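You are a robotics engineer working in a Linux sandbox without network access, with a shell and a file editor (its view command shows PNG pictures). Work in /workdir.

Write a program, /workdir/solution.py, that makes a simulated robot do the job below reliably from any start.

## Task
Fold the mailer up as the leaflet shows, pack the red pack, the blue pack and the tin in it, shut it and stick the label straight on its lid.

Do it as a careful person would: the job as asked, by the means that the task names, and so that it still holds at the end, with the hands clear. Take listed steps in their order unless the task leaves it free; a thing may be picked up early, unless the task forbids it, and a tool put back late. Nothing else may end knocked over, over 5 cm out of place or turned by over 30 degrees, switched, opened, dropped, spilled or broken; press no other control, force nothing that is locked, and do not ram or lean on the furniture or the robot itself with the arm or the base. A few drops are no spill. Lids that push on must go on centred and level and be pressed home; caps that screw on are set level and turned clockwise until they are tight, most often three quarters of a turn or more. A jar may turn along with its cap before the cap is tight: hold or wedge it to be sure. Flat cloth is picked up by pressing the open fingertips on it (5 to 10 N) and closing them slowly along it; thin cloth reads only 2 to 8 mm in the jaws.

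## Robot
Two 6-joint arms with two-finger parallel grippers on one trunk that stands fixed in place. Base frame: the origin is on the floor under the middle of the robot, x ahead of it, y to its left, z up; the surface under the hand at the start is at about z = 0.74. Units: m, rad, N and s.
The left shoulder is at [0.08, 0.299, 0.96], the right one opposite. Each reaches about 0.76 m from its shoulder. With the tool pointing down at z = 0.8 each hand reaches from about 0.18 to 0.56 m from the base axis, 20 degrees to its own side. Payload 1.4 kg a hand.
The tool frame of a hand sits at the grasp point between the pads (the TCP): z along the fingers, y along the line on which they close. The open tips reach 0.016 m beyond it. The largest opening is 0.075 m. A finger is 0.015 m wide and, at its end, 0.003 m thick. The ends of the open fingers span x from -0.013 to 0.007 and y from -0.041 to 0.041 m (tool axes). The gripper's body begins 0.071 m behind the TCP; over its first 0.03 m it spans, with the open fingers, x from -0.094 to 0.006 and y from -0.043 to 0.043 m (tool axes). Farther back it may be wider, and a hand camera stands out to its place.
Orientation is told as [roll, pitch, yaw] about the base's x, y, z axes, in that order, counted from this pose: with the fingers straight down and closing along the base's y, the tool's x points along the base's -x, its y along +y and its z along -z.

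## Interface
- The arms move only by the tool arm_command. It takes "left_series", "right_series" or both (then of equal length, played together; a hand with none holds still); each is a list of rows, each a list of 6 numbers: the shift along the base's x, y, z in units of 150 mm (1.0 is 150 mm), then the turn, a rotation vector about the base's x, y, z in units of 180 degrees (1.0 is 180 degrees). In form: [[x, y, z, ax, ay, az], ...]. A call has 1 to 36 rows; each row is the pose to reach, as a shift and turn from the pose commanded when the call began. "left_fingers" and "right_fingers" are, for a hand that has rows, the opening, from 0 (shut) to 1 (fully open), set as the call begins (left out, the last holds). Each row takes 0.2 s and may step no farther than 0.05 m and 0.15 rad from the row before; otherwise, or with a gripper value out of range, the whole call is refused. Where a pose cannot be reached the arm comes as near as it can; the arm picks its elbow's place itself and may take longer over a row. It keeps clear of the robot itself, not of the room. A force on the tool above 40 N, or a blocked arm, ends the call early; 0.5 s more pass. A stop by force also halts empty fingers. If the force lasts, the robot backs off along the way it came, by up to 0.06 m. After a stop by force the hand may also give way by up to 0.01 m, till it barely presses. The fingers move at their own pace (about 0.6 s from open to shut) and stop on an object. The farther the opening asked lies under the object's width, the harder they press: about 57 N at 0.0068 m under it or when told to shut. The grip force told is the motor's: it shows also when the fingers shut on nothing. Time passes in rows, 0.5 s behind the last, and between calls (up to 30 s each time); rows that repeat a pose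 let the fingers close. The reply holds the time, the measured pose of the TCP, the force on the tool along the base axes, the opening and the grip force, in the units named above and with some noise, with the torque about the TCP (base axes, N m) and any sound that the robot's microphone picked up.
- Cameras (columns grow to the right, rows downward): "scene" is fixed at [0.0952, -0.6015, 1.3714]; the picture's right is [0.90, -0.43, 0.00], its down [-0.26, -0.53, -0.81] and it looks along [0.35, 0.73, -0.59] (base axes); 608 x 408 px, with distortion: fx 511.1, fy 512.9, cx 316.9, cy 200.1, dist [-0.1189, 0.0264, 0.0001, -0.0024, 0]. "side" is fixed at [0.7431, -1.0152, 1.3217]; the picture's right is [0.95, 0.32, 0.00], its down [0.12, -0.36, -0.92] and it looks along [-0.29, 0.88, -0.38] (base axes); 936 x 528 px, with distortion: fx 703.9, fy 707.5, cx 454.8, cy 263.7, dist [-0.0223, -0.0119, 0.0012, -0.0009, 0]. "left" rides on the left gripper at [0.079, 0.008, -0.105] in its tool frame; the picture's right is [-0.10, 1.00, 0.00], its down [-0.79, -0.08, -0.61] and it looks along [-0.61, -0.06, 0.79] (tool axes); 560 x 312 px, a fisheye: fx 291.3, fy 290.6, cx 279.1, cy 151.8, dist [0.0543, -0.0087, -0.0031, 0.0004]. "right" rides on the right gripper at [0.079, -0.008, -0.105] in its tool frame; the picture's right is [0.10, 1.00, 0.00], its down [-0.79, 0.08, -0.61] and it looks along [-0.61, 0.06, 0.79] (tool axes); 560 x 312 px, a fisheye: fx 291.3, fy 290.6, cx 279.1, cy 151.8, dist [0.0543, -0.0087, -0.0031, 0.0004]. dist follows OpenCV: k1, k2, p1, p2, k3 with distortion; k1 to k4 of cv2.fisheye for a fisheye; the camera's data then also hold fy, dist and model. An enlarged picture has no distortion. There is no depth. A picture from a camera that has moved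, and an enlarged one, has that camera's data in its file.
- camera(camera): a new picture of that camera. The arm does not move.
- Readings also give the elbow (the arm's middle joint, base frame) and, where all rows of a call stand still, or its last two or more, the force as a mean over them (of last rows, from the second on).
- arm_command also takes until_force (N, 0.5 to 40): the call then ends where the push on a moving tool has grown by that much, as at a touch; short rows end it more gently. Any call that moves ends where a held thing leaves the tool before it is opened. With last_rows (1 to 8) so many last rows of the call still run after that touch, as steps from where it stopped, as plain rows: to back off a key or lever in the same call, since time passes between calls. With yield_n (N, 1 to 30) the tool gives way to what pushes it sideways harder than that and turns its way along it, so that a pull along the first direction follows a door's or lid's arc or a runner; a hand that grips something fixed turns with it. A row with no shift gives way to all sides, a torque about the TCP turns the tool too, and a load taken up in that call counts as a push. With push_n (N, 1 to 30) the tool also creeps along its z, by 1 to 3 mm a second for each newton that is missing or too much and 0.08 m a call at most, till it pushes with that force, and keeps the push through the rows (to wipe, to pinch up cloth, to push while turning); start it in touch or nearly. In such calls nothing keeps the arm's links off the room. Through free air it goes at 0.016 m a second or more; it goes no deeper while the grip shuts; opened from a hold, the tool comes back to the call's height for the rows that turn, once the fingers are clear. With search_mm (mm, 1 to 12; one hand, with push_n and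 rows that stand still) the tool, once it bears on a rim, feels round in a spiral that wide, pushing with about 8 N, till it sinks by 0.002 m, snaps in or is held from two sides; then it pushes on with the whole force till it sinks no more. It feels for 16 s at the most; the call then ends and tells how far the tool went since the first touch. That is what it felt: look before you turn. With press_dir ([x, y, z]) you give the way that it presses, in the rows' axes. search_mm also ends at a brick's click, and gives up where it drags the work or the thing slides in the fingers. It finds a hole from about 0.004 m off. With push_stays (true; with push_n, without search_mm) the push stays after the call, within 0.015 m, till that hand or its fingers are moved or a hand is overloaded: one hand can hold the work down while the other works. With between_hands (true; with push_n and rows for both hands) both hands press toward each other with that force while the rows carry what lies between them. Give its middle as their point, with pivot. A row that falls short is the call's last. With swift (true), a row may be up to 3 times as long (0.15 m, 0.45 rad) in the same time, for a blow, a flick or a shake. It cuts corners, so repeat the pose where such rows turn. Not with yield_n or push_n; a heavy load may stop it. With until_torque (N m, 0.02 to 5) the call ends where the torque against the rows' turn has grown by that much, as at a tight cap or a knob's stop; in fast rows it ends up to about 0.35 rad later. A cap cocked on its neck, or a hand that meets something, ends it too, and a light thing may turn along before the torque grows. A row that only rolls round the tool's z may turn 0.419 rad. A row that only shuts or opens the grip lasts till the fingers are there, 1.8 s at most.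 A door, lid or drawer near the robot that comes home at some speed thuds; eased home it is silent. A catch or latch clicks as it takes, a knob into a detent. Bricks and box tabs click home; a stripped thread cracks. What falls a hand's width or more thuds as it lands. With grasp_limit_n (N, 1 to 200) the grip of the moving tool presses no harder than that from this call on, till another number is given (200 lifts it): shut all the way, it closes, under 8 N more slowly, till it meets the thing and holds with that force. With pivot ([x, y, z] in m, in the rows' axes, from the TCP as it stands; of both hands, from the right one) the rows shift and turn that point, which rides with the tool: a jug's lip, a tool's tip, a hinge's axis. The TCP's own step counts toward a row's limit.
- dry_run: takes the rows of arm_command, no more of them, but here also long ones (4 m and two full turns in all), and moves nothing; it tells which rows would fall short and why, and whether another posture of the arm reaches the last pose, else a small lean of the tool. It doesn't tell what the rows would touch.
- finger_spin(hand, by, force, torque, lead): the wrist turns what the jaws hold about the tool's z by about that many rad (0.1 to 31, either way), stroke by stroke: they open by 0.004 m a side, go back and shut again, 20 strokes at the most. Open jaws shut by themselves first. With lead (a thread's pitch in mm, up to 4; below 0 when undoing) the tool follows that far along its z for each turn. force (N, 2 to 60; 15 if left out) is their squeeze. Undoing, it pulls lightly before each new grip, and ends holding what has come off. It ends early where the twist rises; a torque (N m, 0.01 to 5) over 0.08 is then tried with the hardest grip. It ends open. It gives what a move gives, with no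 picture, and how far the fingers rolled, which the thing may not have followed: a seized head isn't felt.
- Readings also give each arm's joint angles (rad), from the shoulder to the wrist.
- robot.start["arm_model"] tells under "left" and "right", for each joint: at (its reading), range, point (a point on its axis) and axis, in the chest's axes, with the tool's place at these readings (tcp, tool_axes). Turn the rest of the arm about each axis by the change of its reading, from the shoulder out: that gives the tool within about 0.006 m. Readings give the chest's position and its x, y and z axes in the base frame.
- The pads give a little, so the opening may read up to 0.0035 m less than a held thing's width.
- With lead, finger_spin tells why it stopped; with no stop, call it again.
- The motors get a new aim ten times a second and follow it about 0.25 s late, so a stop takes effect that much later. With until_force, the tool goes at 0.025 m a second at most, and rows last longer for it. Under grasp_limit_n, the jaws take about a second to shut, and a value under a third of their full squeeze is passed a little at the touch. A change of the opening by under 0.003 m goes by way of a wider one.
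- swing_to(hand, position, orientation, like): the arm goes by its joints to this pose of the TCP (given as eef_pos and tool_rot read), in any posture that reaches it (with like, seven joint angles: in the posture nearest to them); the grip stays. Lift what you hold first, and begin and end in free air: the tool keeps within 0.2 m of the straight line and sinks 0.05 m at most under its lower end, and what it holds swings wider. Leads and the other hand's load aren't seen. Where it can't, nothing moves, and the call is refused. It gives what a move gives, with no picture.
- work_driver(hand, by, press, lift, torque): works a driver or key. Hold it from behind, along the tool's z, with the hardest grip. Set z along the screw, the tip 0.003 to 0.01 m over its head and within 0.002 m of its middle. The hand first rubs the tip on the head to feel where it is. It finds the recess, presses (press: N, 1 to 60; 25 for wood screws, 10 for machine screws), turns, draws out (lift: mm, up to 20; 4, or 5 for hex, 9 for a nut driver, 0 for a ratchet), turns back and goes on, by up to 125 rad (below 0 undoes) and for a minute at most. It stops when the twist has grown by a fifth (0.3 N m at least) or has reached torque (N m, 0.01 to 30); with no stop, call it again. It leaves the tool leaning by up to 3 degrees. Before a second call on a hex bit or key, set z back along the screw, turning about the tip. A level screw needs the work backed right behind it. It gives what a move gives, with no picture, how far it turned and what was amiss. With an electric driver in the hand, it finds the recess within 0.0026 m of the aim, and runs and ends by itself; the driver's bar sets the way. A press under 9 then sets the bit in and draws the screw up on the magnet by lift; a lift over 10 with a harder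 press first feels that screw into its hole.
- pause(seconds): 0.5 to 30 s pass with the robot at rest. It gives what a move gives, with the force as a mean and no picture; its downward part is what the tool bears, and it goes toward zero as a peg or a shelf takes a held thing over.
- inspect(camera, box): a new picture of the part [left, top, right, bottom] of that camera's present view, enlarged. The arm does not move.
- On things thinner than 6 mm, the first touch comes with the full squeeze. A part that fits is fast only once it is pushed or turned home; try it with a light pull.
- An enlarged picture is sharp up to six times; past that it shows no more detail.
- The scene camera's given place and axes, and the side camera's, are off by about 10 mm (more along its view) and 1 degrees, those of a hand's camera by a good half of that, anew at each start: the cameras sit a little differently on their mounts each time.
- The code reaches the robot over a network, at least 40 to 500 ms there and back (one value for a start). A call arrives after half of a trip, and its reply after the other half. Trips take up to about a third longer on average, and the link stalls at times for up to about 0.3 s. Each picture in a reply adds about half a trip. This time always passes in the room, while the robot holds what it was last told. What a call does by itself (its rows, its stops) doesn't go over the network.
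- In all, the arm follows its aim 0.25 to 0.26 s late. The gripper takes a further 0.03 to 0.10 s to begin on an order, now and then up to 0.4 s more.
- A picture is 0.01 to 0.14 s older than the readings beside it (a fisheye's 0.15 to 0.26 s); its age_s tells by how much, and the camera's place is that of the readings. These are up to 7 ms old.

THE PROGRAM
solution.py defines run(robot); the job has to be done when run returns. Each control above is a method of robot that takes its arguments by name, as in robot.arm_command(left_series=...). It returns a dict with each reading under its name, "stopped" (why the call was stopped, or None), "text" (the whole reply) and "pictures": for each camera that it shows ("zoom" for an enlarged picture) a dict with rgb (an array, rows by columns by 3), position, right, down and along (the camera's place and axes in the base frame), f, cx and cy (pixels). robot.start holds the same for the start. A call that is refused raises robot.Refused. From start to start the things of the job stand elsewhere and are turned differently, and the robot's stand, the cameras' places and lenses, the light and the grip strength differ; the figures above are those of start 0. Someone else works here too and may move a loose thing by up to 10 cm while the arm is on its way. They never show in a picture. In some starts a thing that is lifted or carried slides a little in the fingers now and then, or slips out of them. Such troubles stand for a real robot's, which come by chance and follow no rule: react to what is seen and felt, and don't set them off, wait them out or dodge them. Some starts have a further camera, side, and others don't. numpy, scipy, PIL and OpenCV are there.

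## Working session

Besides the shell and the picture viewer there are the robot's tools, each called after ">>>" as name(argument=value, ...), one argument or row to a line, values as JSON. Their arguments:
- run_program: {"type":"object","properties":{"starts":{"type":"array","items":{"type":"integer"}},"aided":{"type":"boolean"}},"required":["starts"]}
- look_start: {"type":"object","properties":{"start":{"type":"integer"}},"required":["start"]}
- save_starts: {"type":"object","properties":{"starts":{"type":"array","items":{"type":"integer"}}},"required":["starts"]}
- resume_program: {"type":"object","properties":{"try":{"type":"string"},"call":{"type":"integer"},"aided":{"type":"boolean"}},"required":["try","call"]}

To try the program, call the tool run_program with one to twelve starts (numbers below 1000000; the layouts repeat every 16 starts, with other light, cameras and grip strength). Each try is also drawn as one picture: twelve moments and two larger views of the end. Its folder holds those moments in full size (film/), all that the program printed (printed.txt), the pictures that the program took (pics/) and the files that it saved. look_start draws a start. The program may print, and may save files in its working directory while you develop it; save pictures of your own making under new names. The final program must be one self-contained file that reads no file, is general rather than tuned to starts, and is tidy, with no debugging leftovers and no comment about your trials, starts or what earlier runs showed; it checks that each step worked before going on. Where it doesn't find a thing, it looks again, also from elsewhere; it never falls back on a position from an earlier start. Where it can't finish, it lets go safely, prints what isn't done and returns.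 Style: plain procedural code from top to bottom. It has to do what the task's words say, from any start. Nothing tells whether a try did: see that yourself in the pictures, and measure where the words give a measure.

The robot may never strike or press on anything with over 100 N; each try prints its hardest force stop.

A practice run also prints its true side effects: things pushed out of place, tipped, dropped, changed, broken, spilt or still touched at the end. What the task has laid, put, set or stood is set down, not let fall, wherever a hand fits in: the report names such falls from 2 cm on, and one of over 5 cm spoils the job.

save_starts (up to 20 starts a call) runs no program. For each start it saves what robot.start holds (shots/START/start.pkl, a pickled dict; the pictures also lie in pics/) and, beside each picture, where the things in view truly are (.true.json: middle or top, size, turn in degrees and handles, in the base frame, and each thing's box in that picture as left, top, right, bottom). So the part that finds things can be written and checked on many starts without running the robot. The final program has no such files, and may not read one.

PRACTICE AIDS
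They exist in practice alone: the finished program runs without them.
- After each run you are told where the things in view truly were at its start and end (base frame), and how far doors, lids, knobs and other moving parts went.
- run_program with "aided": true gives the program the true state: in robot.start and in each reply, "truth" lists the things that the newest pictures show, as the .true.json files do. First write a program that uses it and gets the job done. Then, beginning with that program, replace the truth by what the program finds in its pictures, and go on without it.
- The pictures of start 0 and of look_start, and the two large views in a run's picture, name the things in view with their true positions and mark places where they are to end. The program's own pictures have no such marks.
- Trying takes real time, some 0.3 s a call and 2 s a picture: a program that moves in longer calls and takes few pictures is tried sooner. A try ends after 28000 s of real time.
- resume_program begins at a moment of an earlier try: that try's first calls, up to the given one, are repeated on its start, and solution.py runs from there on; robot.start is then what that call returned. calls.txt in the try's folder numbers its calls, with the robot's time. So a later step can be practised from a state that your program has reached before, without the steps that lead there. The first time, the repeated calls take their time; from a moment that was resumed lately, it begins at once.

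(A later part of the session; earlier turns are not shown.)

```bash
cd /workdir && cat src/a_core.py src/b_card.py && wc -l src/*
```

```text
"""Fold a roll-end mailer, pack it, shut it and label it."""
import re
from itertools import groupby, product

import cv2
import numpy as np
from scipy.optimize import least_squares
from scipy.spatial.transform import Rotation

HANDS = ('left', 'right')
SIZES = {'tin': (0.05, 0.05, 0.021), 'red pack': (0.082, 0.043, 0.023), 'blue pack': (0.082, 0.043, 0.023)}
WARES = tuple(SIZES)
TABLE = 0.74
FEEDER = 0.815                               # the height of the label on its feeder
CARD = np.float32([165, 131, 93])            # all pictures are balanced so that the card has this colour
HALF = 0.0015                                # half the card's thickness
DOWN = np.diag([-1.0, 1.0, -1.0])            # the tool's axes with the fingers straight down
UP = np.array([0.0, 0.0, 1.0])
JOINTS = [0, 1, 3, 4, 5, 6]                  # the readings that belong to real joints
TIP = np.array([0.0005, 0.0, 0.016])         # the middle of the fingers' ends, in the tool frame
DEAD_BAND = np.radians([0.28, 0.7, 0.55, 0.45, 0.4, 0.35])
STIFFNESS = np.array([52, 75, 70, 21, 11, 10])   # of the joints, in N m per rad
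S = {}                                       # all that is known of the robot and the scene


class Trouble(Exception):
    """A step that did not work."""


# ---------------------------------------------------------------- geometry

def turn(axis, degrees):
    return Rotation.from_rotvec(np.radians(degrees) * np.asarray(axis, float)).as_matrix()


def rx(degrees):
    return turn([1, 0, 0], degrees)


def ry(degrees):
    return turn([0, 1, 0], degrees)


def rz(degrees):
    return turn([0, 0, 1], degrees)


def pose(R, p):
    T = np.eye(4)
    T[:3, :3], T[:3, 3] = R, p
    return T


def shift(p):
    return pose(np.eye(3), p)


def inv(T):
    return pose(T[:3, :3].T, -T[:3, :3].T @ T[:3, 3])


def app(T, points):
    return np.asarray(points, float) @ T[:3, :3].T + T[:3, 3]


def unit(v):
    return np.asarray(v, float) / (np.linalg.norm(v, axis=-1, keepdims=True) + 1e-12)


def nudge(x, about):
    """A small shift x[:3] and turn x[3:] about a point."""
    R = Rotation.from_rotvec(x[3:]).as_matrix()
    return pose(R, about - R @ about + x[:3])


def between(A, B):
    """The shift and the rotation vector that lead from pose(s) A to pose(s) B."""
    R = B[..., :3, :3] @ np.swapaxes(A[..., :3, :3], -1, -2)
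    turns = Rotation.from_matrix(R.reshape(-1, 3, 3)).as_rotvec().reshape(R.shape[:-1])
    return np.concatenate([B[..., :3, 3] - A[..., :3, 3], turns], -1)


def blend(A, B, t):
    return nudge(t * between(A, B), A[:3, 3]) @ A


def heading(T):
    return np.degrees(np.arctan2(T[1, 0], T[0, 0]))


def wrap(degrees, period=360):
    return (degrees + period / 2) % period - period / 2


# ---------------------------------------------------------------- arms

def make_arm(start, hand):
    """The arm's model; its errors are zero until it is calibrated."""
    m, chest = start['arm_model'][hand], np.array(start['chest position'])
    axis = unit(np.array(m['axis'])[JOINTS])
    arm = dict(at=np.array(m['at'])[JOINTS], range=np.array(m['range'])[JOINTS], axis=axis,
               point=np.array(m['point'])[JOINTS] + chest, skew=np.array([np.cross(np.eye(3), a) for a in axis]),
               tcp=pose(Rotation.from_matrix(np.array(m['tool_axes']).T).as_matrix(), m['tcp'] + chest),
               base=np.eye(4), offset=np.zeros(6), sag=np.zeros(6), tip=shift(TIP), lead=np.zeros(6),
               push=np.zeros(3), opening=0.075, load=np.zeros((0, 4)), adrift=False)
    arm['sent'] = read_pose(start, hand)
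    arm['mount'] = arm['told mount'] = inv(arm['sent'] @ arm['tip']) @ camera_pose(start['pictures'][hand])
    arm['aim'] = arm['at'].copy()
    return arm


def read_pose(reply, hand):
    return pose(Rotation.from_euler('xyz', reply[hand + '_tool_rot']).as_matrix() @ DOWN, reply[hand + '_eef_pos'])


def chain(arm, q):
    """For joint angles (..., 6): the TCP pose, and each joint's axis and a point on it."""
    q = np.asarray(q)
    T = np.broadcast_to(np.eye(4), q.shape[:-1] + (4, 4))
    axes, points = [], []
    for i in range(6):
        a, K, p = (q[..., i] - arm['at'][i])[..., None, None], arm['skew'][i], arm['point'][i]
        axes.append(T[..., :3, :3] @ arm['axis'][i])
        points.append(T[..., :3, :3] @ p + T[..., :3, 3])
        step = np.zeros(T.shape)
        step[..., :3, :3] = np.eye(3) + np.sin(a) * K + (1 - np.cos(a)) * (K @ K)
        step[..., :3, 3], step[..., 3, 3] = p - step[..., :3, :3] @ p, 1
        T = T @ step
    return T @ arm['tcp'], np.stack(axes, -2), np.stack(points, -2)


def gravity_load(arm, q):
    """Roughly the torque that the arm's own weight puts on each joint."""
    T, axes, p = chain(arm, q)
    wrist, grip = (T @ [-0.044, 0, -0.165, 1])[..., :3], (T @ [-0.04, 0, -0.095, 1])[..., :3]
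    middles = np.stack([p[..., 0, :], (p[..., 1, :] + p[..., 2, :]) / 2, (p[..., 2, :] + p[..., 3, :]) / 2,
                        p[..., 4, :], wrist, grip], -2)
    beyond = np.triu(np.ones((6, 6))) * [0, 1.4, 1.0, 0.45, 0.4, 0.7]
    lever = beyond @ middles - beyond.sum(1)[:, None] * p
    return (np.cross(lever, [0, 0, -9.81]) * axes).sum(-1)


def tip_pose(arm, q):
    """Where the fingertips truly are at these joint readings."""
    return arm['base'] @ chain(arm, q + arm['offset'] + arm['sag'] * gravity_load(arm, q))[0] @ arm['tip']


def solve_chain(arm, goal, q, rounds=40):
    """Joint angles for TCP pose(s), and how far they fall short."""
    shape, goal = goal.shape[:-2], goal.reshape(-1, 4, 4)
    q, short = np.broadcast_to(q, shape + (6,)).reshape(-1, 6).copy(), np.ones(len(goal))
    weight = np.array([1, 1, 1, 0.2, 0.2, 0.2])
    low, high = arm['range'][:, 0] - 0.3, arm['range'][:, 1] + 0.3
    low[2] = 0.35
    for _ in range(rounds):
        busy = short > 5e-5
        if not busy.any():
            break
        T, axes, points = chain(arm, q[busy])
        miss = between(T, goal[busy]) * weight
        Jt = np.concatenate([np.cross(axes, T[:, None, :3, 3] - points), axes], -1) * weight
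        step = np.linalg.solve(Jt @ np.swapaxes(Jt, 1, 2) + 1e-4 * np.eye(6), Jt @ miss[..., None])[..., 0]
        q[busy] = np.clip(q[busy] + step * np.minimum(1, 0.4 / (np.abs(step).max(1, keepdims=True) + 1e-9)), low, high)
        short[busy] = np.linalg.norm(miss, axis=1)
    return q.reshape(shape + (6,)), short.reshape(shape)


def solve(hand, goal, q=None):
    """Joint readings that put the fingertips at the pose(s), and the room left to the joints' ends (rad)."""
    arm = S[hand]
    q, miss = solve_chain(arm, inv(arm['base']) @ np.asarray(goal) @ inv(arm['tip']),
                          np.array([0.5, 0.5, 1.7, 0.6, 1.57, 0.0]) if q is None else q)
    q = q - arm['offset'] - arm['sag'] * gravity_load(arm, q)
    room = np.minimum(np.minimum(q - arm['range'][:, 0], arm['range'][:, 1] - q).min(-1), q[..., 2] - 0.45)
    return q, np.where(miss < 1e-3, room, -0.5 - 10 * miss)


def joints(hand):
    """The present joint readings, sharpened by the finer reading of the tool's pose."""
    reply = S['reply']
    return solve_chain(S[hand], read_pose(reply, hand), np.array(reply[hand + '_joint angles'])[JOINTS], 3)[0]


def where(hand):
    arm, q = S[hand], joints(hand)
    felt = np.array(S['reply'][hand + '_ft_force']) * arm['push'].any()
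    return tip_pose(arm, q + 0.4 * arm['sag'] * joint_load(arm, q, felt))


def aimed(hand):
    return tip_pose(S[hand], S[hand]['aim'])


def send(commands, **options):
    play({h: list(chain(S[h], np.array(q))[0]) for h, q in commands.items()}, **options)


def anchor(hand, T):
    """Command a TCP pose outright; rows count from the last command, which is unknown after a call that ends early."""
    S['reply'] = S['robot'].swing_to(hand=hand, position=T[:3, 3].tolist(), like=S['reply'][hand + '_joint angles'],
                                     orientation=Rotation.from_matrix(T[:3, :3] @ DOWN).as_euler('xyz').tolist())
    S[hand].update(sent=T, adrift=False)


def give_up(hands, reason):
    for h in hands:
        S[h].update(sent=read_pose(S['reply'], h), adrift=True, aim=joints(h), lead=np.zeros(6), push=np.zeros(3))
    raise Trouble(reason)


def play_rows(rows, options):
    """One call. A hand whose last rows are just out of reach stays at the last one that is not."""
    call, series = dict(options), {h: [S[h]['sent'], *rows[h]] for h in rows}
    for h in rows:
        call[h + '_series'] = (between(S[h]['sent'], rows[h]) / ([0.15] * 3 + [np.pi] * 3)).tolist()
        call[h + '_fingers'] = float(np.clip(S[h]['opening'] / 0.075, 0, 1))
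    reply = S['reply'] = S['robot'].arm_command(**call)
    S['sounds'] += reply.get('heard') or ''
    for h, poses in series.items():
        S[h]['sent'] = poses[-1]
    for h, poses in series.items():
        notes = ' '.join(reply[key].split('(')[0] for key in reply if key.startswith(h + ' hand out of reach'))
        reached = poses[max(set(range(len(poses))) - set(map(int, re.findall(r'\d+', notes))))]
        if np.linalg.norm(between(reached, poses[-1]) / ([0.03] * 3 + [0.25] * 3)) > 1:
            give_up([h], f'the {h} hand fell short of {poses[-1][:3, 3].round(3)}')
        if reached is not poses[-1] and not reply['stopped']:
            try:
                anchor(h, reached)
            except S['robot'].Refused:
                S[h]['adrift'] = True
    return reply['stopped']


def play(poses, **options):
    """Play TCP poses, in rows that are short enough. A stop by force is Trouble; what slips is left to the caller."""
    series = {h: [S[h]['sent'], *poses[h]] for h in poses}
    rows, count = {h: [] for h in series}, 0
    for i in range(len(next(iter(poses.values())))):
        steps = np.array([between(T[i], T[i + 1]) for T in series.values()])
        parts = 1 + int((np.linalg.norm(steps.reshape(-1, 2, 3), axis=2) / [0.049, 0.148]).max())
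        count += parts
        for h, T in series.items():
            rows[h] += [blend(T[i], T[i + 1], (k + 1) / parts) for k in range(parts)]
    for first in range(0, count, 36):
        part = {h: np.array(rows[h][first:first + 36]) for h in rows}
        stopped = play_rows(part, options)
        if stopped and 'left the tool' not in stopped:
            give_up(HANDS, stopped)
        if stopped:
            rest = {h: rows.get(h, [S[h]['sent']] * count) for h in HANDS}
            for h in HANDS:
                S[h].update(sent=read_pose(S['reply'], h), adrift=True)
            first += np.max([np.linalg.norm(between(S[h]['sent'], part[h])[:, :3], axis=1) for h in rows], 0).argmin()
            return play({h: rest[h][first:] for h in HANDS}, **options)


def joint_load(arm, q, force):
    """The joint torques of a force at the fingertips."""
    T, axes, points = chain(arm, q)
    return np.cross(axes, app(T, TIP) - points) @ force


def follow(tracks, pushes=None, wait=0, **options):
    """Run along joint tracks. Each command leads by the joint's dead band and by what it gives under the push."""
    commands = {}
    for h, track in tracks.items():
        arm, commands[h] = S[h], []
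        for i in list(range(len(track))) + [-1] * wait:
            arm['lead'] = np.clip(arm['lead'] + 4 * (track[i] - arm['aim']), -DEAD_BAND, DEAD_BAND)
            arm['aim'], arm['push'] = track[i], pushes[h][i] if pushes else arm['push']
            q = arm['aim'] + arm['lead'] + joint_load(arm, arm['aim'], arm['push']) / STIFFNESS
            commands[h].append(np.clip(q, arm['range'][:, 0] + 0.003, arm['range'][:, 1] - 0.003))
    send(commands, **options)


def with_force(step):
    return step if isinstance(step, tuple) else (step, np.zeros(3))


def move(paths, speed=0.1, spin=0.6, **options):
    """Take the fingertips of one or both hands straight through lists of poses, or of (pose, force to push with)."""
    last = {h: (aimed(h), S[h]['push']) for h in paths}
    rows, pushes = {h: [] for h in paths}, {h: [] for h in paths}
    for i in range(max(map(len, paths.values()))):
        goal = {h: with_force(path[min(i, len(path) - 1)]) for h, path in paths.items()}
        steps = np.array([np.r_[between(last[h][0], goal[h][0]), goal[h][1] - last[h][1]] for h in paths])
        count = 1 + int(5 * (np.linalg.norm(steps.reshape(-1, 3, 3), axis=2) / [speed, spin, 20]).max())
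        for h in paths:
            rows[h] += [blend(last[h][0], goal[h][0], (k + 1) / count) for k in range(count)]
            pushes[h] += list(np.linspace(last[h][1], goal[h][1], count + 1)[1:])
        last = goal
    tracks = {}
    for h in paths:
        tracks[h], room = solve(h, rows[h], S[h]['aim'])
        if room.min() < -0.1:
            raise Trouble(f'the {h} hand cannot reach {rows[h][room.argmin()][:3, 3].round(3)}')
    follow(tracks, pushes, **options)


def settle(hands, within=0.0012, rounds=3):
    """In free air, correct the commands until the fingertips are where they are aimed."""
    for _ in range(rounds):
        commands = {}
        for h in hands:
            arm = S[h]
            if np.linalg.norm(between(where(h), aimed(h))[:3]) > within:
                miss = arm['aim'] - joints(h)
                pull = np.clip((arm['lead'] + miss) * np.sign(miss), 0.7 * DEAD_BAND, 3 * DEAD_BAND) * np.sign(miss)
                arm['lead'] = np.where(np.abs(miss) > 0.0015, pull, arm['lead'])
                commands[h] = [np.clip(arm['aim'] + arm['lead'], arm['range'][:, 0] + 0.003, arm['range'][:, 1] - 0.003)]
        if not commands:
            break
        send(commands)


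def fingers(openings, **options):
    for h, opening in openings.items():
        S[h]['opening'] = opening
    follow({h: [S[h]['aim']] for h in openings}, wait=2, **options)


# ---------------------------------------------------------------- cameras

def keep_still():
    S['reply'] = S['robot'].pause(seconds=0.5)


def camera_pose(picture):
    R = Rotation.from_matrix(np.array([picture['right'], picture['down'], picture['along']], float).T)
    return pose(R.as_matrix(), picture['position'])


def look(camera):
    """A new picture, with the camera's calibrated pose under 'pose'."""
    picture = S['robot'].camera(camera=camera)['pictures'][camera]
    picture['camera'] = camera
    picture['joints'] = {h: joints(h) for h in HANDS}
    picture['widths'] = {h: S['reply'][h + '_width'] for h in HANDS}
    if camera in HANDS:
        picture['pose'] = where(camera) @ S[camera]['mount']
    else:
        picture['pose'] = S['fixed'].setdefault(camera, camera_pose(picture))
    return picture


def project(picture, points, C=None):
    X = app(inv(picture['pose'] if C is None else C), points)
    if picture.get('model') == 'fisheye':
        r = np.hypot(X[..., 0], X[..., 1]) + 1e-12
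        t = np.arctan2(r, X[..., 2])
        scale = t * np.polyval(list(picture['dist'])[::-1] + [1], np.minimum(t * t, 2.5)) / r
        x, y = X[..., 0] * scale, X[..., 1] * scale
    else:
        k1, k2, p1, p2, k3 = picture.get('dist', np.zeros(5))
        x, y = X[..., 0] / np.maximum(X[..., 2], 1e-3), X[..., 1] / np.maximum(X[..., 2], 1e-3)
        r2 = np.minimum(x * x + y * y, 1.0)
        scale = 1 + r2 * (k1 + r2 * (k2 + r2 * k3))
        x, y = x * scale + 2 * p1 * x * y + p2 * (r2 + 2 * x * x), y * scale + p1 * (r2 + 2 * y * y) + 2 * p2 * x * y
    return np.stack([picture['f'] * x + picture['cx'], picture.get('fy', picture['f']) * y + picture['cy']], -1)


def in_view(picture, pixels, margin=3):
    return ((pixels > margin) & (pixels < np.array(picture['rgb'].shape[1::-1]) - 1 - margin)).all(-1)


def sample(image, pixels):
    pixels = pixels.astype(np.float32)
    return cv2.remap(image, pixels[..., 0], pixels[..., 1], cv2.INTER_LINEAR, borderMode=cv2.BORDER_REPLICATE)


def smooth(picture):
    if 'smooth' not in picture:
        picture['smooth'] = cv2.GaussianBlur(picture['rgb'].astype(np.float32), (0, 0), 0.7)
    return picture['smooth']


def level_grid(low, high, cell, z):
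    """Points of a level plane, with x along the rows and y along the columns."""
    x, y = np.meshgrid(np.arange(low[0], high[0], cell), np.arange(low[1], high[1], cell), indexing='ij')
    return np.stack([x, y, np.full(x.shape, z)], -1)


def unhidden(picture):
    """Where the robot does not stand in its own picture."""
    if 'unhidden' not in picture:
        mask = np.ones(picture['rgb'].shape[:2], np.uint8)
        for hand in HANDS:
            middles, radii = arm_balls(hand, picture['joints'][hand], picture['widths'][hand])
            local = app(inv(picture['pose']), middles)
            distances = np.linalg.norm(local, axis=1)
            ahead = (distances > radii + 0.03) & (local[:, 2] > 0.25 * distances)
            for pixel, size in zip(project(picture, middles[ahead]), ((1.1 * radii + 0.004) / distances)[ahead]):
                cv2.circle(mask, np.int32(pixel).tolist(), int(size * picture['f']) + 3, 0, -1)
        if picture['camera'] in HANDS:
            mask[int(project(picture, [0.005, 0, -0.056], S[picture['camera']]['mount'])[1]):] = 0
        picture['unhidden'] = np.float32(cv2.morphologyEx(mask, cv2.MORPH_OPEN, np.ones((11, 11))))
    return picture['unhidden']


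def plan_view(picture, grid):
    """The picture's balanced colours at a grid of points, and which of them it sees."""
    pixels = project(picture, grid)
    return (sample(smooth(picture), pixels) * S['gains'].get(picture['camera'], 1),
            in_view(picture, pixels) & (sample(unhidden(picture), pixels) > 0.5))


def mosaic(pictures, grid, measure):
    """A measure of colour at a grid of points, as a mean over the pictures in which near views count most."""
    total, weights = 0, 1e-9
    for picture in pictures:
        rgb, seen = plan_view(picture, grid)
        weight = seen / ((grid - picture['pose'][:3, 3]) ** 2).sum(-1) ** 2
        total, weights = total + weight * measure(rgb), weights + weight
    return np.float32(total / weights)
# ---------------------------------------------------------------- the mailer's shape
# Its frame: origin in the middle of the floor, u toward the lid, v to the left, w up.

def make_panels():
    """name: (parent, point on the crease, the crease's axis, outline), in mm on the flat blank."""
    def mirrored(half):
        return half + [(u, -v) for u, v in half[::-1]]
    ear = [(59.5, 92.5), (111.5, 92.5), (110, 119), (96.3, 143.8), (63.5, 143.8), (59.5, 139.8)]
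    inner = [(53.3, 160.5), (50.7, 215.2), (40, 215.2), (37.5, 218), (21.5, 218), (19, 215.2)]
    panels = {
        'floor': (None, (0, 0), (1, 0), mirrored([(56.5, 95.8), (-56.5, 95.8)])),
        'front': ('floor', (-56.5, 0), (0, 1),
                  mirrored([(-56.5, 92.5), (-113.8, 92.5), (-113.8, 10.3), (-106.5, 7.3), (-103.7, 2)])),
        'back': ('floor', (56.5, 0), (0, -1), mirrored([(114.3, 92.5), (56.5, 92.5)])),
        'lid': ('back', (114.3, 0), (0, -1), mirrored([(223.8, 84.3), (114.3, 84.3)])),
        'tuck': ('lid', (223.8, 0), (0, -1), mirrored([(275, 58), (272, 69), (264, 77), (253, 79.5), (223.8, 79.5)]))}
    for side, s in (('L', 1), ('R', -1)):
        for name, parent, v, shape in (
                ('front ear', 'front', 92.5, [(-u, v) for u, v in ear[::-1]]),
                ('back ear', 'back', 92.5, ear),
                ('outer', 'floor', 95.8, [(56, 95.8), (57.8, 99), (57.8, 153.8), (-57.8, 153.8), (-57.8, 99), (-56, 95.8)]),
                ('top', 'outer ' + side, 153.8, [(53.4, 153.8), (53.4, 160.5), (-53.4, 160.5), (-53.4, 153.8)]),
                ('inner', 'top ' + side, 160.5, inner + [(-u, v) for u, v in inner[::-1]]),
                ('wing', 'lid', 84.3, [(216.5, 84.3), (199, 132.5), (162.5, 132.5), (143, 120), (131, 110.5),
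                                       (123, 101.5), (119, 93), (117, 84.3)])):
            panels[name + ' ' + side] = (parent, (0, s * v), (s, 0), [(a, s * b) for a, b in shape][::s])
    return panels


PANELS = make_panels()


def make_rim(step=4):
    """Points along all panels' outlines: place, outward normal, panel, and whether it is the blank's outer edge."""
    shapes = [np.float32(panel[3]) for panel in PANELS.values()]
    rim = []
    for index, shape in enumerate(shapes):
        for a, b in zip(shape, np.roll(shape, -1, 0)):
            count, normal = int(np.linalg.norm(b - a) / step), unit([b[1] - a[1], a[0] - b[0]])
            for k in range(count):
                p = a + (k + 0.5) / count * (b - a)
                free = all(cv2.pointPolygonTest(other, (p + 3.5 * normal).tolist(), False) < 0 for other in shapes)
                rim.append((np.append(p, 0) / 1000, np.append(normal, 0), index, free))
    return [np.array(column) for column in zip(*rim)]


RIM, RIM_NORMAL, RIM_PANEL, RIM_FREE = make_rim()


def lying(x, y, degrees):
    """The pose(s) of the mailer on the table."""
    T, cos, sin = np.tile(shift([0, 0, TABLE + HALF]), np.shape(x) + (1, 1)), np.cos(np.radians(degrees)), np.sin(np.radians(degrees))
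    T[..., 0, 0], T[..., 0, 1], T[..., 0, 3], T[..., 1, 0], T[..., 1, 1], T[..., 1, 3] = cos, -sin, x, sin, cos, y
    return T


def spot_of(T):
    return np.array([T[0, 3], T[1, 3], heading(T)])


def panel_frames(box, angles):
    """For each panel, the motion that takes it from the flat blank to its place."""
    frames = {'floor': box}
    for name, (parent, point, axis, _) in list(PANELS.items())[1:]:
        fold = np.radians(angles.get(name, 0)) * np.array([0, 0, 0, *axis, 0])
        frames[name] = frames[parent] @ nudge(fold, np.array([*point, 0]) / 1000)
    return frames


# ---------------------------------------------------------------- finding the blank

def brownness(rgb):
    return np.log((rgb[..., 0] + 8) / (rgb[..., 2] + 8))


def best_match(image, grid, angles, reach, weights_of, allowed=True):
    """The pose at which a pattern fits a plan view best, and its score.

    The pattern's weights are made with a function that paints outlines (in mm)."""
    cell, best = grid[1, 0, 0] - grid[0, 0, 0], (np.eye(4), -np.inf)
    half = int(reach / cell)
    for angle in angles:
        def paint(*outlines):
            stencil = np.zeros((2 * half + 1, 2 * half + 1), np.float32)
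            for outline in outlines:
                corners = np.array(outline) @ rz(angle)[:2, :2].T / 1000 / cell + half
                cv2.fillPoly(stencil, [np.int32(corners[:, ::-1] * 16)], 1.0, shift=4)
            return stencil
        score = cv2.filter2D(np.float32(image), -1, weights_of(paint), borderType=cv2.BORDER_CONSTANT)
        score = np.where(allowed, score, -np.inf)
        if score.max() > best[1]:
            best = pose(rz(angle), grid[np.unravel_index(score.argmax(), score.shape)]), score.max()
    return best


def match_blank(picture, near=None):
    """The blank's rough pose, from the brown patch that it makes on the table, and the share of it that is seen."""
    grid = level_grid((0.0, -0.6), (1.0, 0.6), 0.005, TABLE + HALF)
    rgb, seen = plan_view(picture, grid)
    hue = (rgb[..., 1] - rgb[..., 2]) / np.maximum(rgb[..., 0] - rgb[..., 2], 1)
    brown = brownness(rgb)
    plain = np.percentile(np.append(brown[seen & (rgb[..., 1] > 90)], 0), 40 if near is None else 25)
    card = np.clip((brown - plain - 0.15) / 0.15, 0, 1) * (hue > 0.25) * (hue < 0.85)

    def weights(paint):
        stencil = paint(*(panel[3] for panel in PANELS.values()))
        return (2 * stencil - cv2.dilate(stencil, np.ones((9, 9)))) / stencil.sum()
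    if near is None:
        return best_match(np.where(seen, card, 0.4), grid, range(0, 360, 3), 0.3, weights)
    return best_match(np.where(seen, card, 0.4), grid, heading(near) + np.arange(-9, 10, 3), 0.3, weights,
                      np.linalg.norm(grid - near[:3, 3], axis=2) < 0.11)


def blank_edges(picture, C, box, reach):
    """Points of the flat blank's outline, the pixels where the picture shows them, and the edge's normals there."""
    points, outward = app(box, RIM[RIM_FREE]), RIM_NORMAL[RIM_FREE] @ box[:3, :3].T
    points[:, 2] -= HALF * np.sign(((C[:3, 3] - points) * outward).sum(1))
    pixels = project(picture, points, C)
    along = project(picture, points + 1e-3 * np.cross([0, 0, 1], outward), C) - pixels
    normals = unit(along[:, ::-1] * [-1, 1])
    steps = np.arange(-reach - 6, reach + 6.1, 0.5)
    profile = sample(smooth(picture), pixels[:, None] + steps[:, None] * normals[:, None])
    brown, rise = brownness(profile), np.gradient(profile[..., 2], axis=1)[:, 12:-12]
    score = rise * np.clip((brown[:, :-24] - brown[:, 20:-4] - 0.08) / 0.1, 0, 1)
    i, k = np.arange(len(score)), np.clip(score.argmax(1), 1, score.shape[1] - 2)
    before, peak, after = rise[i, k - 1], rise[i, k], rise[i, k + 1]
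    found = steps[12 + k] + np.clip(0.25 * (before - after) / (before - 2 * peak + after - 1e-6), -0.5, 0.5)
    hits = pixels + found[:, None] * normals
    good = (score[i, k] > 2.0) & in_view(picture, hits)
    return points[good], hits[good], normals[good]


def sight_blank(picture, box, reaches):
    """The camera pose from which a blank at 'box' looks as in this picture, the fit's weights, and its support."""
    start, x = picture['pose'], np.zeros(6)
    for reach in reaches:
        points, hits, normals = blank_edges(picture, nudge(x, start[:3, 3]) @ start, box, reach)

        def misses(x):
            off = project(picture, points, nudge(x, start[:3, 3]) @ start) - hits
            return np.r_[(off * normals).sum(1), x * reach / ([0.1] * 3 + [0.4] * 3)]
        fit = least_squares(misses, x, loss='cauchy', f_scale=reach / 5, x_scale=[0.001] * 3 + [0.005] * 3, max_nfev=12)
        x = fit.x
    weights = np.linalg.cholesky(np.linalg.inv(np.linalg.inv(fit.jac.T @ fit.jac + np.eye(6))
                                               + np.diag([0.0005] * 3 + [0.0015] * 3) ** 2)).T
    return nudge(x, start[:3, 3]) @ start, weights, int((np.abs(fit.fun[:-6]) < 0.6).sum())
   414 src/a_core.py
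   146 src/b_card.py
   163 src/c_calib.py
    72 src/d_shapes.py
   245 src/d_sight.py
   232 src/e_tools.py
    74 src/e_wares.py
   122 src/e_xplan.py
   204 src/f_fold.py
   215 src/g_sides.py
    82 src/h_pack.py
   141 src/i_shut.py
    94 src/j_label.py
    58 src/k_main.py
  2262 total
```

```bash
cd /workdir && cat src/d_shapes.py src/e_tools.py src/e_xplan.py
```

```text
# ---------------------------------------------------------------- clearances
# The arms are strings of balls (x, y, z, radius); things are blocks (pose, half sizes).

def beads(a, b, radius, count, end_radius=None):
    return np.linspace([*a, radius], [*b, radius if end_radius is None else end_radius], count) / 1000


FINGER = np.concatenate([beads((4.5, 1.3, 14.7), (2.5, 3.5, -12), 1.3, 6, 3.5), beads((1.5, 4.5, -19), (-5, 11, -52), 4.5, 4, 11),
                         beads((-4, 1.3, 14.7), (-48, 4, -38), 1.3, 10, 4), beads((-58, 6, -46), (-86, 9, -58), 6, 3, 9),
                         beads((-8, 3, -4), (-35, 12, -55), 3, 5, 12)])
PALM = np.concatenate([beads((x, -27, -77), (x, 27, -77), 16, 3) for x in (-12, -45, -78)]
                      + [beads((-44, 0, -100), (-44, 0, -170), 31, 4), beads((0, 0, -122), (60, 0, -122), 9, 4),
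                         beads((84, 0, -118), (84, 0, -118), 22, 1)])
PEDESTAL = (shift([0.05, 0, 0.685]), np.array([0.1, 0.45, 0.2]))
MAST = (shift([0, 0, 1.2]), np.array([0.04, 0.04, 0.35]))


def arm_balls(hand, q, opening, truly=True):
    """Balls that cover the fingers, the hand and the arm at joint readings (..., 6), truly or as the robot reckons."""
    arm = S[hand]
    T, axes, p = chain(arm, q + arm['offset'] + arm['sag'] * gravity_load(arm, q) if truly else q)
    finger = FINGER + [0, opening / 2, 0, 0]
    local = np.concatenate([finger, finger * [1, -1, 1, 1], PALM * [1, 1 + 11 * opening, 1, 1], arm['load']])
    middles = [local[:, :3] @ np.swapaxes(T[..., :3, :3], -1, -2) + T[..., None, :3, 3]]
    forearm = p[..., 3, :] - p[..., 2, :]
    knee = p[..., 2, :] + 0.057 * forearm + 0.231 * np.cross(forearm, axes[..., 2, :])
    radii = [local[:, 3]]
    for a, b, sizes in ((p[..., 4, :], p[..., 4, :] + 0.034 * side_of(hand) * axes[..., 4, :], [40, 39]),
                        (p[..., 3, :], knee, [54, 52, 48, 44] + [40] * 4), (p[..., 2, :], p[..., 1, :], [40] * 7)):
        middles.append(np.linspace(a, b, len(sizes), axis=-2))
        radii.append(np.array(sizes) / 1000)
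    return app(arm['base'] if truly else np.eye(4), np.concatenate(middles, -2)), np.concatenate(radii)


def block_gap(balls, block):
    beyond = np.abs(app(inv(block[0]), balls[0])) - block[1]
    return (np.linalg.norm(np.maximum(beyond, 0), axis=-1) + np.minimum(beyond.max(-1), 0) - balls[1]).min(-1)


def pedestal_gap(hand, q, opening):
    """How much nearer to its pedestal the robot would let the hand come."""
    middles, radii = arm_balls(hand, q, opening, False)
    return block_gap((middles[..., 2 * len(FINGER):-12, :], radii[2 * len(FINGER):-12]), PEDESTAL) - 0.016


def ball_gap(a, b):
    square = (a[0] ** 2).sum(-1)[..., None] + (b[0] ** 2).sum(-1)[..., None, :] - 2 * a[0] @ np.swapaxes(b[0], -1, -2)
    return (np.sqrt(np.maximum(square, 0)) - a[1][:, None] - b[1]).min((-1, -2))


def panel_gaps(balls, name, frame):
    """Each ball's distance from a panel."""
    local, outline = app(inv(frame), balls[0]), cv2.convexHull(np.float32(PANELS[name][3]))[:, 0] / 1000
    normals = unit((np.roll(outline, -1, 0) - outline)[:, ::-1] * [1, -1])
    beside, above = (local[..., :2] @ normals.T - (outline * normals).sum(1)).max(-1), np.abs(local[..., 2]) - HALF
    return np.hypot(np.maximum(beside, 0), np.maximum(above, 0)) - balls[1]


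def clearances(hand, q, opening, angles):
    """The arm's distances from the mailer, the table, other things and the robot itself, at joint readings (..., 6)."""
    balls, partner = arm_balls(hand, q, opening), S[other(hand)]
    frames = panel_frames(S['box'], angles)
    near = (balls[0][..., :-10, :], balls[1][:-10])
    told = partner['aim'] + joint_load(partner, partner['aim'], partner['push']) / STIFFNESS
    card = np.min([panel_gaps(near, name, frames[name]) for name in PANELS], 0)
    ends = np.flatnonzero(np.tile(FINGER[:, 2] > -0.015, 2))
    return dict(mailer=card.min(-1), body=np.delete(card, ends, -1).min(-1),
                table=(near[0][..., 2] - near[1]).min(-1) - TABLE,
                things=np.min([block_gap(near, block) for block in [MAST, *S['things'].values()]], 0),
                pedestal=np.minimum(pedestal_gap(hand, q, opening), block_gap(near, PEDESTAL) - 0.005),
                partner=np.min([ball_gap(balls, arm_balls(other(hand), posture, partner['opening']))
                                for posture in (partner['aim'], told, *partner.get('plan', []))], 0) - 0.015)
# ---------------------------------------------------------------- getting about

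def at(hand, u, v, w, yaw=0, back=0, out=0):
    """A fingertip pose in the mailer's frame (mm, degrees), mirrored for the right hand.

    With all angles zero the fingers point down and close along v, with the camera toward -u.
    After the yaw the wrist leans toward the lid by 'back' and to the hand's own side by 'out'."""
    s = side_of(hand)
    return S['box'] @ pose(rx(-s * out) @ ry(back) @ rz(s * yaw) @ DOWN, np.array([u, s * v, w]) / 1000)


def way(hand, u, v, w):
    """A vector of the mailer's frame, mirrored for the right hand, in base axes."""
    return S['box'][:3, :3] @ [u, side_of(hand) * v, w]


def raised(T, height):
    return shift([0, 0, height]) @ T


def tipped(T, degrees):
    """The pose with the wrist leaning toward the camera's side."""
    return T @ pose(ry(-degrees), [0, 0, 0])


def touching(T, *directions):
    """Draw the pose back until the shut fingers' corners, not their middle, reach its place."""
    for d in directions:
        T = shift(-np.abs(d @ T[:3, :2]) @ [0.0055, 0.0025] * np.asarray(d)) @ T
    return T


def carried(panel, angles, pinned):
    """The motion of whatever clings to a panel, from the flat blank to these angles, while another is pinned."""
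    frames = panel_frames(S['box'], angles)
    return S['box'] @ inv(frames[pinned]) @ frames[panel] @ inv(S['box'])


def least_clearance(hand, q):
    return np.min(list(clearances(hand, q, S[hand]['opening'], S['angles']).values()), 0)


def joint_track(postures, step):
    lengths = np.r_[0, np.cumsum(np.abs(np.diff(postures, axis=0) * [1.5, 1.5, 1.2, 1, 1, 0.7]).max(1) + 1e-9)]
    marks = lengths[-1] * (1 - np.cos(np.linspace(0.6, np.pi - 0.3, 3 + int(lengths[-1] / step)))) / 2
    marks = (marks - marks[0]) / (marks[-1] - marks[0]) * lengths[-1]
    return np.array([np.interp(marks, lengths, column) for column in np.transpose(postures)]).T


def routes(hand, ends):
    """Ways between two postures: the direct one, ever wider ones, and last those that come close by the robot."""
    yield ends
    rng, poses, mirror = np.random.default_rng(0), tip_pose(S[hand], ends), np.array([1, side_of(hand), 1])
    detours = [[shift(spread * offset * mirror) @ poses for offset in (UP, *rng.uniform([-1, -0.3, 0.2], [0.4, 1, 1.2], (5, 3)))]
               for spread in (0.04, 0.08, 0.12, 0.17)]
    detours.append([[pose(T[:3, :3], spot * mirror) for T in poses] for spot in product((0.4, 0.31), (0.32, 0.22), (0.85, 0.92))])
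    for pairs in detours:
        stops, room = solve(hand, pairs, ends)
        for pair, fine in zip(stops, room > 0):
            yield from ([ends[0], *pair[use], ends[1]] for use in ([0], [1], [0, 1]) if fine[use].all())


def free_route(hand, ends):
    """The best way between two postures, and how far it falls short of the room that is wanted."""
    arm, rng = S[hand], np.random.default_rng(S['attempt'])
    end_gaps, end_places = least_clearance(hand, ends) - 0.002, tip_pose(arm, ends)[:, :3, 3]

    def rated(route):
        track = joint_track(route, 0.07)
        away = np.linalg.norm(tip_pose(arm, track)[:, None, :3, 3] - end_places, axis=2)
        lack = np.maximum(np.minimum(0.02, (end_gaps + 0.12 * away).min(1)) - least_clearance(hand, track), 0)
        return np.linalg.norm(lack, 4), lack.max(), route
    best = (np.inf, np.inf, ends)
    for route in routes(hand, ends):
        best = min(best, rated(route), key=lambda entry: entry[0])
        if not best[0]:
            break
    for _ in range(250):
        if best[1] < 0.003:
            break
        stops = np.array(best[2][1:-1] if len(best[2]) > 2 else [ends.mean(0)])
        stops = np.clip(stops + rng.normal(0, 0.08, stops.shape), arm['range'][:, 0] + 0.03, arm['range'][:, 1] - 0.03)
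        best = min(best, rated([ends[0], *stops, ends[1]]), key=lambda entry: entry[0])
    return best[2], best[1]


def go(hand, T, opening=None):
    """Take a hand through free air to a pose."""
    arm = S[hand]
    if arm['adrift']:
        anchor(hand, arm['sent'])
    arm['opening'] = arm['opening'] if opening is None else opening
    goal, room = solve(hand, T)
    if room < -0.08:
        raise Trouble(f'the {hand} hand cannot reach {T[:3, 3].round(3)}')
    route, lack = free_route(hand, np.array([arm['aim'], goal]))
    print('   go', hand, len(route), round(-lack * 1000)) if lack > 0.003 else None  #DEV
    if lack > 0.018:
        raise Trouble(f'the {hand} hand has no free way to {T[:3, 3].round(3)}')
    track = joint_track(route, 0.16)[1:]
    if pedestal_gap(hand, track, S['reply'][hand + '_width']).min() < 0:
        fingers({hand: arm['opening']})
    follow({hand: track})


def postures_on(hand, path):
    """The joint readings on a path, those that are commanded to give its forces, and the room to the joints' ends."""
    poses, forces = zip(*map(with_force, path))
    q, room = solve(hand, poses)
    return q, q + np.array([joint_load(S[hand], *pair) for pair in zip(q, forces)]) / STIFFNESS, room


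def spare_room(hand, path, opening=0):
    """The least room that an arm has on a path; from the mailer it has to be clear only in the first pose."""
    q, told, room = postures_on(hand, path)
    gaps = clearances(hand, np.array([q, told]), opening, S['angles'])
    return min(0.1 * room.min(), gaps['things'][0].min() - 0.003, gaps['body'][0, 0] + 0.002,
               gaps['pedestal'].min(), gaps['partner'].min())


def roomiest(hand, options, path_of=list, opening=0):
    """The first option whose path has room to spare, or else the one with most."""
    best = (-np.inf, None)
    for option in options:
        best = max(best, (round(spare_room(hand, path_of(option), opening), 3), option), key=lambda entry: entry[0])
        if best[0] >= 0.008:
            break
    print('   roomiest', STEP[0], hand, round(best[0] * 1000)) if best[0] < 0.002 else None  #DEV
    return best[1]


def stances(hand):
    s = side_of(hand)
    return [rx(-s * out) @ ry(back) @ rz(s * yaw) @ DOWN for out in (25, 34, 10) for back in (-12, -22, 3) for yaw in (-45, 0, 22, -90)]


def hold(hand, spots, work, brace=0, force=18):
    """Pin the mailer to the table at one of the spots, in a stance that leaves the other hand room for its work."""
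    S[other(hand)]['plan'] = np.concatenate(postures_on(other(hand), work)[:2])
    T = roomiest(hand, ([(touching(pose(R, spot), -UP), -force * UP)] for spot in spots for R in stances(hand)))[0][0]
    S[other(hand)]['plan'] = []
    go(hand, raised(T, 0.008), 0)
    move({hand: [raised(T, -0.001), (T, brace - 0.75 * force * UP)]}, speed=0.03)
    missing = np.clip(force - S['reply'][hand + '_ft_force'][2], -0.3 * force, 0.5 * force)
    move({hand: [(T, S[hand]['push'] - 0.8 * missing * UP)]})
    tell('  hold ' + tip(hand), [])  #DEV


def let_go(hand, height=0.012):
    T = aimed(hand)
    move({hand: [T, raised(T, height)]})


def against(hand, panel, angles, spot, lean, force=0, depth=0, face=-1):
    """Fingers on a panel's outer face (or its inner one) at a spot of the flat blank, and their force on it.

    The spot touches them 'depth' mm behind their ends."""
    frame, T = panel_frames(S['box'], {**S['angles'], **angles})[panel], at(hand, 0, 0, 0, *lean)
    T[:3, 3] = app(frame, [spot[0] / 1000, side_of(hand) * spot[1] / 1000, face * HALF])
    T = touching(T, -face * frame[:3, 2]) @ shift([0, 0, depth / 1000])
    lowest = 2 * T[2, 3] - touching(T, -UP)[2, 3]
    return raised(T, max(0, TABLE - lowest)), -face * force * frame[:3, 2]


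def lag(hand):
    """How far the fingertips are from where they are aimed."""
    return where(hand)[:3, 3] - aimed(hand)[:3, 3]


def steer(paths, tries=1):
    """Go through paths step by step, adding whatever force it takes to keep the fingertips on them."""
    extra = {h: np.zeros(3) for h in paths}
    for steps in zip(*paths.values()):
        for _ in range(tries):
            move({h: [(T, force + extra[h])] for h, (T, force) in zip(paths, steps)}, speed=0.06)
            extra = {h: np.clip(extra[h] - lag(h) * [120, 120, 240], -3, 3) for h in paths}
            tell('  steer ' + ''.join(map(tip, paths)), ['back', 'lid', 'tuck'])  #DEV
            if all(np.linalg.norm(lag(h)) < 0.006 for h in paths):
                break


def pry_path(T, panel, inward, push, bends):
    """A finger's way from a stance at a flat panel's edge, as it lifts the panel through a list of bends."""
    T = touching(T, inward, -UP)
    motions = [carried(panel, bend, 'floor') for bend in bends]
    return [(T, push * inward - UP)] + [(M @ T, M[:3, :3] @ (push * inward + 0.5 * UP)) for M in motions]


def pry(hand, path):
    """Lift a panel that lies flat by the friction of a finger's side on its edge."""
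    push = path[0][1] + UP
    inward = unit(push)
    on_top = shift(0.012 * inward + 2 * HALF * UP) @ path[0][0]
    go(hand, raised(on_top, 0.007), 0)
    move({hand: [raised(on_top, -0.002)]}, speed=0.02)
    error = np.clip(where(hand)[2, 3] - on_top[2, 3], -0.002, 0.003)
    path = [(raised(T, error), force) for T, force in path]
    T = path[0][0]
    outside = shift(-0.007 * inward + 0.0005 * UP) @ T
    move({hand: [raised(on_top, 0.006), raised(outside, 0.008), outside]}, speed=0.04)
    move({hand: [(T, 2.5 * inward), (T, 3 * inward - 5 * UP), (T, push - 5 * UP), path[0]]}, speed=0.02)
    tell('  engaged %.1f ' % (error * 1000) + tip(hand), [])  #DEV
    for i, step in enumerate(path[1:]):
        if lag(hand) @ unit(S[hand]['push']) > 0.018:
            break
        move({hand: [step]}, speed=0.07 if i else 0.02, spin=0.35)
    move({hand: [shift(-0.016 * unit(S[hand]['push'])) @ aimed(hand)]})


def gripping(hand, panel, angles, spot, direction, camera=1):
    """Jaws astride a panel with their ends at a spot of the flat blank and the wrist in a direction from there."""
    wrist = way(hand, *rz(direction)[:, 0])
    beside = camera * way(hand, *rz(direction)[:, 1])
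    flat = pose(np.c_[beside, np.cross(beside, wrist), -wrist], at(hand, *spot, 0)[:3, 3])
    return carried(panel, {**S['angles'], **angles}, 'floor') @ flat


def pinch(hand):
    """Shut the jaws on card."""
    fingers({hand: 0})
    print('   pinch', STEP[0], S['reply'][hand + '_width'] * 1000)  #DEV
    if S['reply'][hand + '_width'] < 0.001:
        raise Trouble(f'the {hand} hand missed the card')


def drawn_back(T, distance):
    return T @ shift([0, 0, -distance])


def brace(hand, u, v):
    """Change the sideways force of a hand that pins the mailer."""
    move({hand: [(aimed(hand), way(hand, u, v, S[hand]['push'][2]))]})
# ---------------------------------------------------------------- choosing where the mailer stands
# A stage is (the creases' angles, {hand: poses on the way to a place}, {hand: poses at that place}).
# All poses are given for the place where the mailer is now.

def make_dots():
    """Points all over the blank, close together along its outer edge, and their panels."""
    inner = [((u / 1000, v / 1000, 0), index) for index, panel in enumerate(PANELS.values())
             for u, v in product(range(-70, 275, 50), range(-175, 176, 50))
             if cv2.pointPolygonTest(np.float32(panel[3]), (u, v), False) > 0]
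    return map(np.array, zip(*inner, *zip(RIM[RIM_FREE][::5], RIM_PANEL[RIM_FREE][::5])))


DOTS, DOT_PANEL = make_dots()


def dots_at(spots, angles):
    """The mailer as balls of no size, for spots (..., 3) of x, y and heading."""
    frames = np.array(list(panel_frames(np.eye(4), angles).values()))[DOT_PANEL]
    dots = np.einsum('nij,nj->ni', frames[:, :3, :3], DOTS) + frames[:, :3, 3]
    places = lying(*np.moveaxis(spots, -1, 0))
    return dots @ np.swapaxes(places[..., :3, :3], -1, -2) + places[..., None, :3, 3], np.zeros(len(dots))


def slide_route(a, b, count):
    """Spots between two others, so that the blank turns about its own middle."""
    def middle(spots):
        return 0.065 * np.stack([np.cos(np.radians(spots[..., 2])), np.sin(np.radians(spots[..., 2])), 0 * spots[..., 2]], -1)
    route = np.linspace(a + middle(a), b + middle(b), count + 1, axis=-2)[..., 1:, :]
    return route - middle(route)


def stage_room(stage, spots, origin):
    """For each spot, the room that a stage has there and on the way from the origin, and the balls that it sweeps."""
    angles, ride, work = stage
    room, swept = [spots[:, 0] - S['edge'] - 0.03], [dots_at(slide_route(origin, spots, 5), angles)]
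    if 74 < angles.get('front', 0) < 110:
        room.append(np.maximum(room[0] - 0.024 - 0.0017 * np.abs(spots[:, 2]), 0.003))
    for hand, steps, route in ([(h, steps, slide_route(origin, spots, len(steps))) for h, steps in ride.items()]
                               + [(h, steps, spots[:, None]) for h, steps in work.items()]):
        q, spare = solve(hand, lying(*np.moveaxis(route, -1, 0)) @ inv(S['box']) @ [with_force(step)[0] for step in steps])
        middles, radii = arm_balls(hand, q, 0.03)
        some = np.r_[0:2 * len(FINGER):7, 2 * len(FINGER):len(radii) - 10]
        swept.append((middles[..., some, :], radii[some]))
        room += [0.1 * spare.min(1) + 0.004, pedestal_gap(hand, q, 0.03).min(1)]
    for block in [S['things'][name] for name in S['things'] if name not in WARES]:
        cramped = np.maximum(0, 0.02 - block_gap(dots_at(origin, angles), block)) * (np.ndim(origin) == 1)
        room.append((block_gap(swept[0], block) + np.linspace(cramped, 0, 5, axis=-1)).min(1) + 0.006)
        room += [block_gap(balls, block).min(1) - 0.004 for balls in swept[1:]]
    return np.min(room, 0), swept


def spot_grid(origin):
    return np.array([origin] + [(x, y, a) for x in np.arange(max(0.29, S['edge'] + 0.045), 0.47, 0.02)
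                                for y in np.arange(-0.1, 0.23, 0.025) for a in range(-24, 25, 6)])


def worth(room):
    return np.minimum(room, 0.02) + 20 * np.minimum(room - 0.008, 0)


def bother(spots, origin, swept):
    """The price of a long slide, and of each ware that has to make way."""
    hits = [np.min([block_gap(balls, S['things'][name]).min(1) for balls in swept], 0) < 0.012 for name in WARES if name in S['things']]
    return 0.025 * np.linalg.norm((spots - origin) * [1, 1, 0.003], axis=1) + 0.003 * sum(hits)


def plan_places(stages):
    """A score, a spot for each stage (for the first, the present one) and all balls that are swept."""
    origin, least, toll, places, sweeps = spot_of(S['box']), 0.02, 0, [], []
    for stage in stages:
        spots = spot_grid(origin) if places else origin[None]
        room, swept = stage_room(stage, spots, origin)
        cost = bother(spots, origin, swept)
        best = np.argmax(worth(room) - cost)
        origin, least, toll = spots[best], min(least, room[best]), toll + cost[best]
        places.append(origin)
        sweeps += [(middles[best], radii) for middles, radii in swept]
        if least < -0.01:
            return -np.inf, None, None
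    return least - toll, places, sweeps


def best_plan(choices):
    """Of {choice: stages}, the best choice and its spots; the wares are moved out of its way."""
    plans = {choice: plan_places(stages) for choice, stages in choices.items()}
    choice = max(plans, key=lambda choice: plans[choice][0])
    if plans[choice][1] is None:
        raise Trouble('there is no room to work on the mailer')
    print('   plan', STEP[0], choice, round(plans[choice][0] * 1000), *[(p*[100,100,1]).round().astype(int) for p in plans[choice][1]])  #DEV
    make_way(plans[choice][2])
    return choice, plans[choice][1]


def has_room(work, least=0.0):
    here = spot_of(S['box'])
    return stage_room((S['angles'], {}, work), here[None], here)[0][0] > least


def free_place(name, grasp, sweeps):
    """A place for a ware toward the far left corner, and its distance from all things and from what will be swept."""
    half, xs = np.array(SIZES[name]) / 2, np.arange(S['edge'] + 0.06, 0.68, 0.015)
    spots = np.array([(x, y, TABLE + half[2]) for x in xs for y in np.arange(0.14, 0.45, 0.015)])
    places = np.array([shift(spot) for spot in spots])
    q, rooms = solve('left', [places @ grasp, places @ grasp_on(name, 42)])
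    gaps = [*(rooms - 0.03), *pedestal_gap('left', q, 0.07)]
    hand = spots[:, None] + [[0.028 - half[0], 0, 0], [half[0] - 0.028, 0, 0], [0, -0.017, 0], [0, 0.017, 0]], 0.03
    gaps += [block_gap(hand, block) - 0.015 * (n not in WARES) for n, block in S['things'].items() if n != name]
    for middles, radii in sweeps + [dots_at(spot_of(S['box']), S['angles'])]:
        low = middles[..., 2] - radii < TABLE + 0.045
        beyond = np.maximum(np.abs(middles[low] - spots[:, None]) - half, 0)
        gaps.append((np.linalg.norm(beyond, axis=2) - np.broadcast_to(radii, low.shape)[low]).min(1, initial=1))
    gaps = np.minimum(np.min(gaps, 0), 0.02)
    best = (gaps + spots[:, :2] @ [0.01, 0.02]).argmax()
    return places[best], gaps[best]


def make_way(sweeps):
    """Move the wares that lie where the mailer or the arms will pass, if there is a better place for them."""
    for name in 2 * [name for name in WARES if name in S['things'] and S['holder'] != 'left']:
        gap = min(block_gap(balls, S['things'][name]).min() for balls in sweeps)
        if gap < 0.007 and free_place(name, grasp_on(name, 25), sweeps)[1] > max(gap + 0.008, 0.002):
            put_aside(name, sweeps)
```

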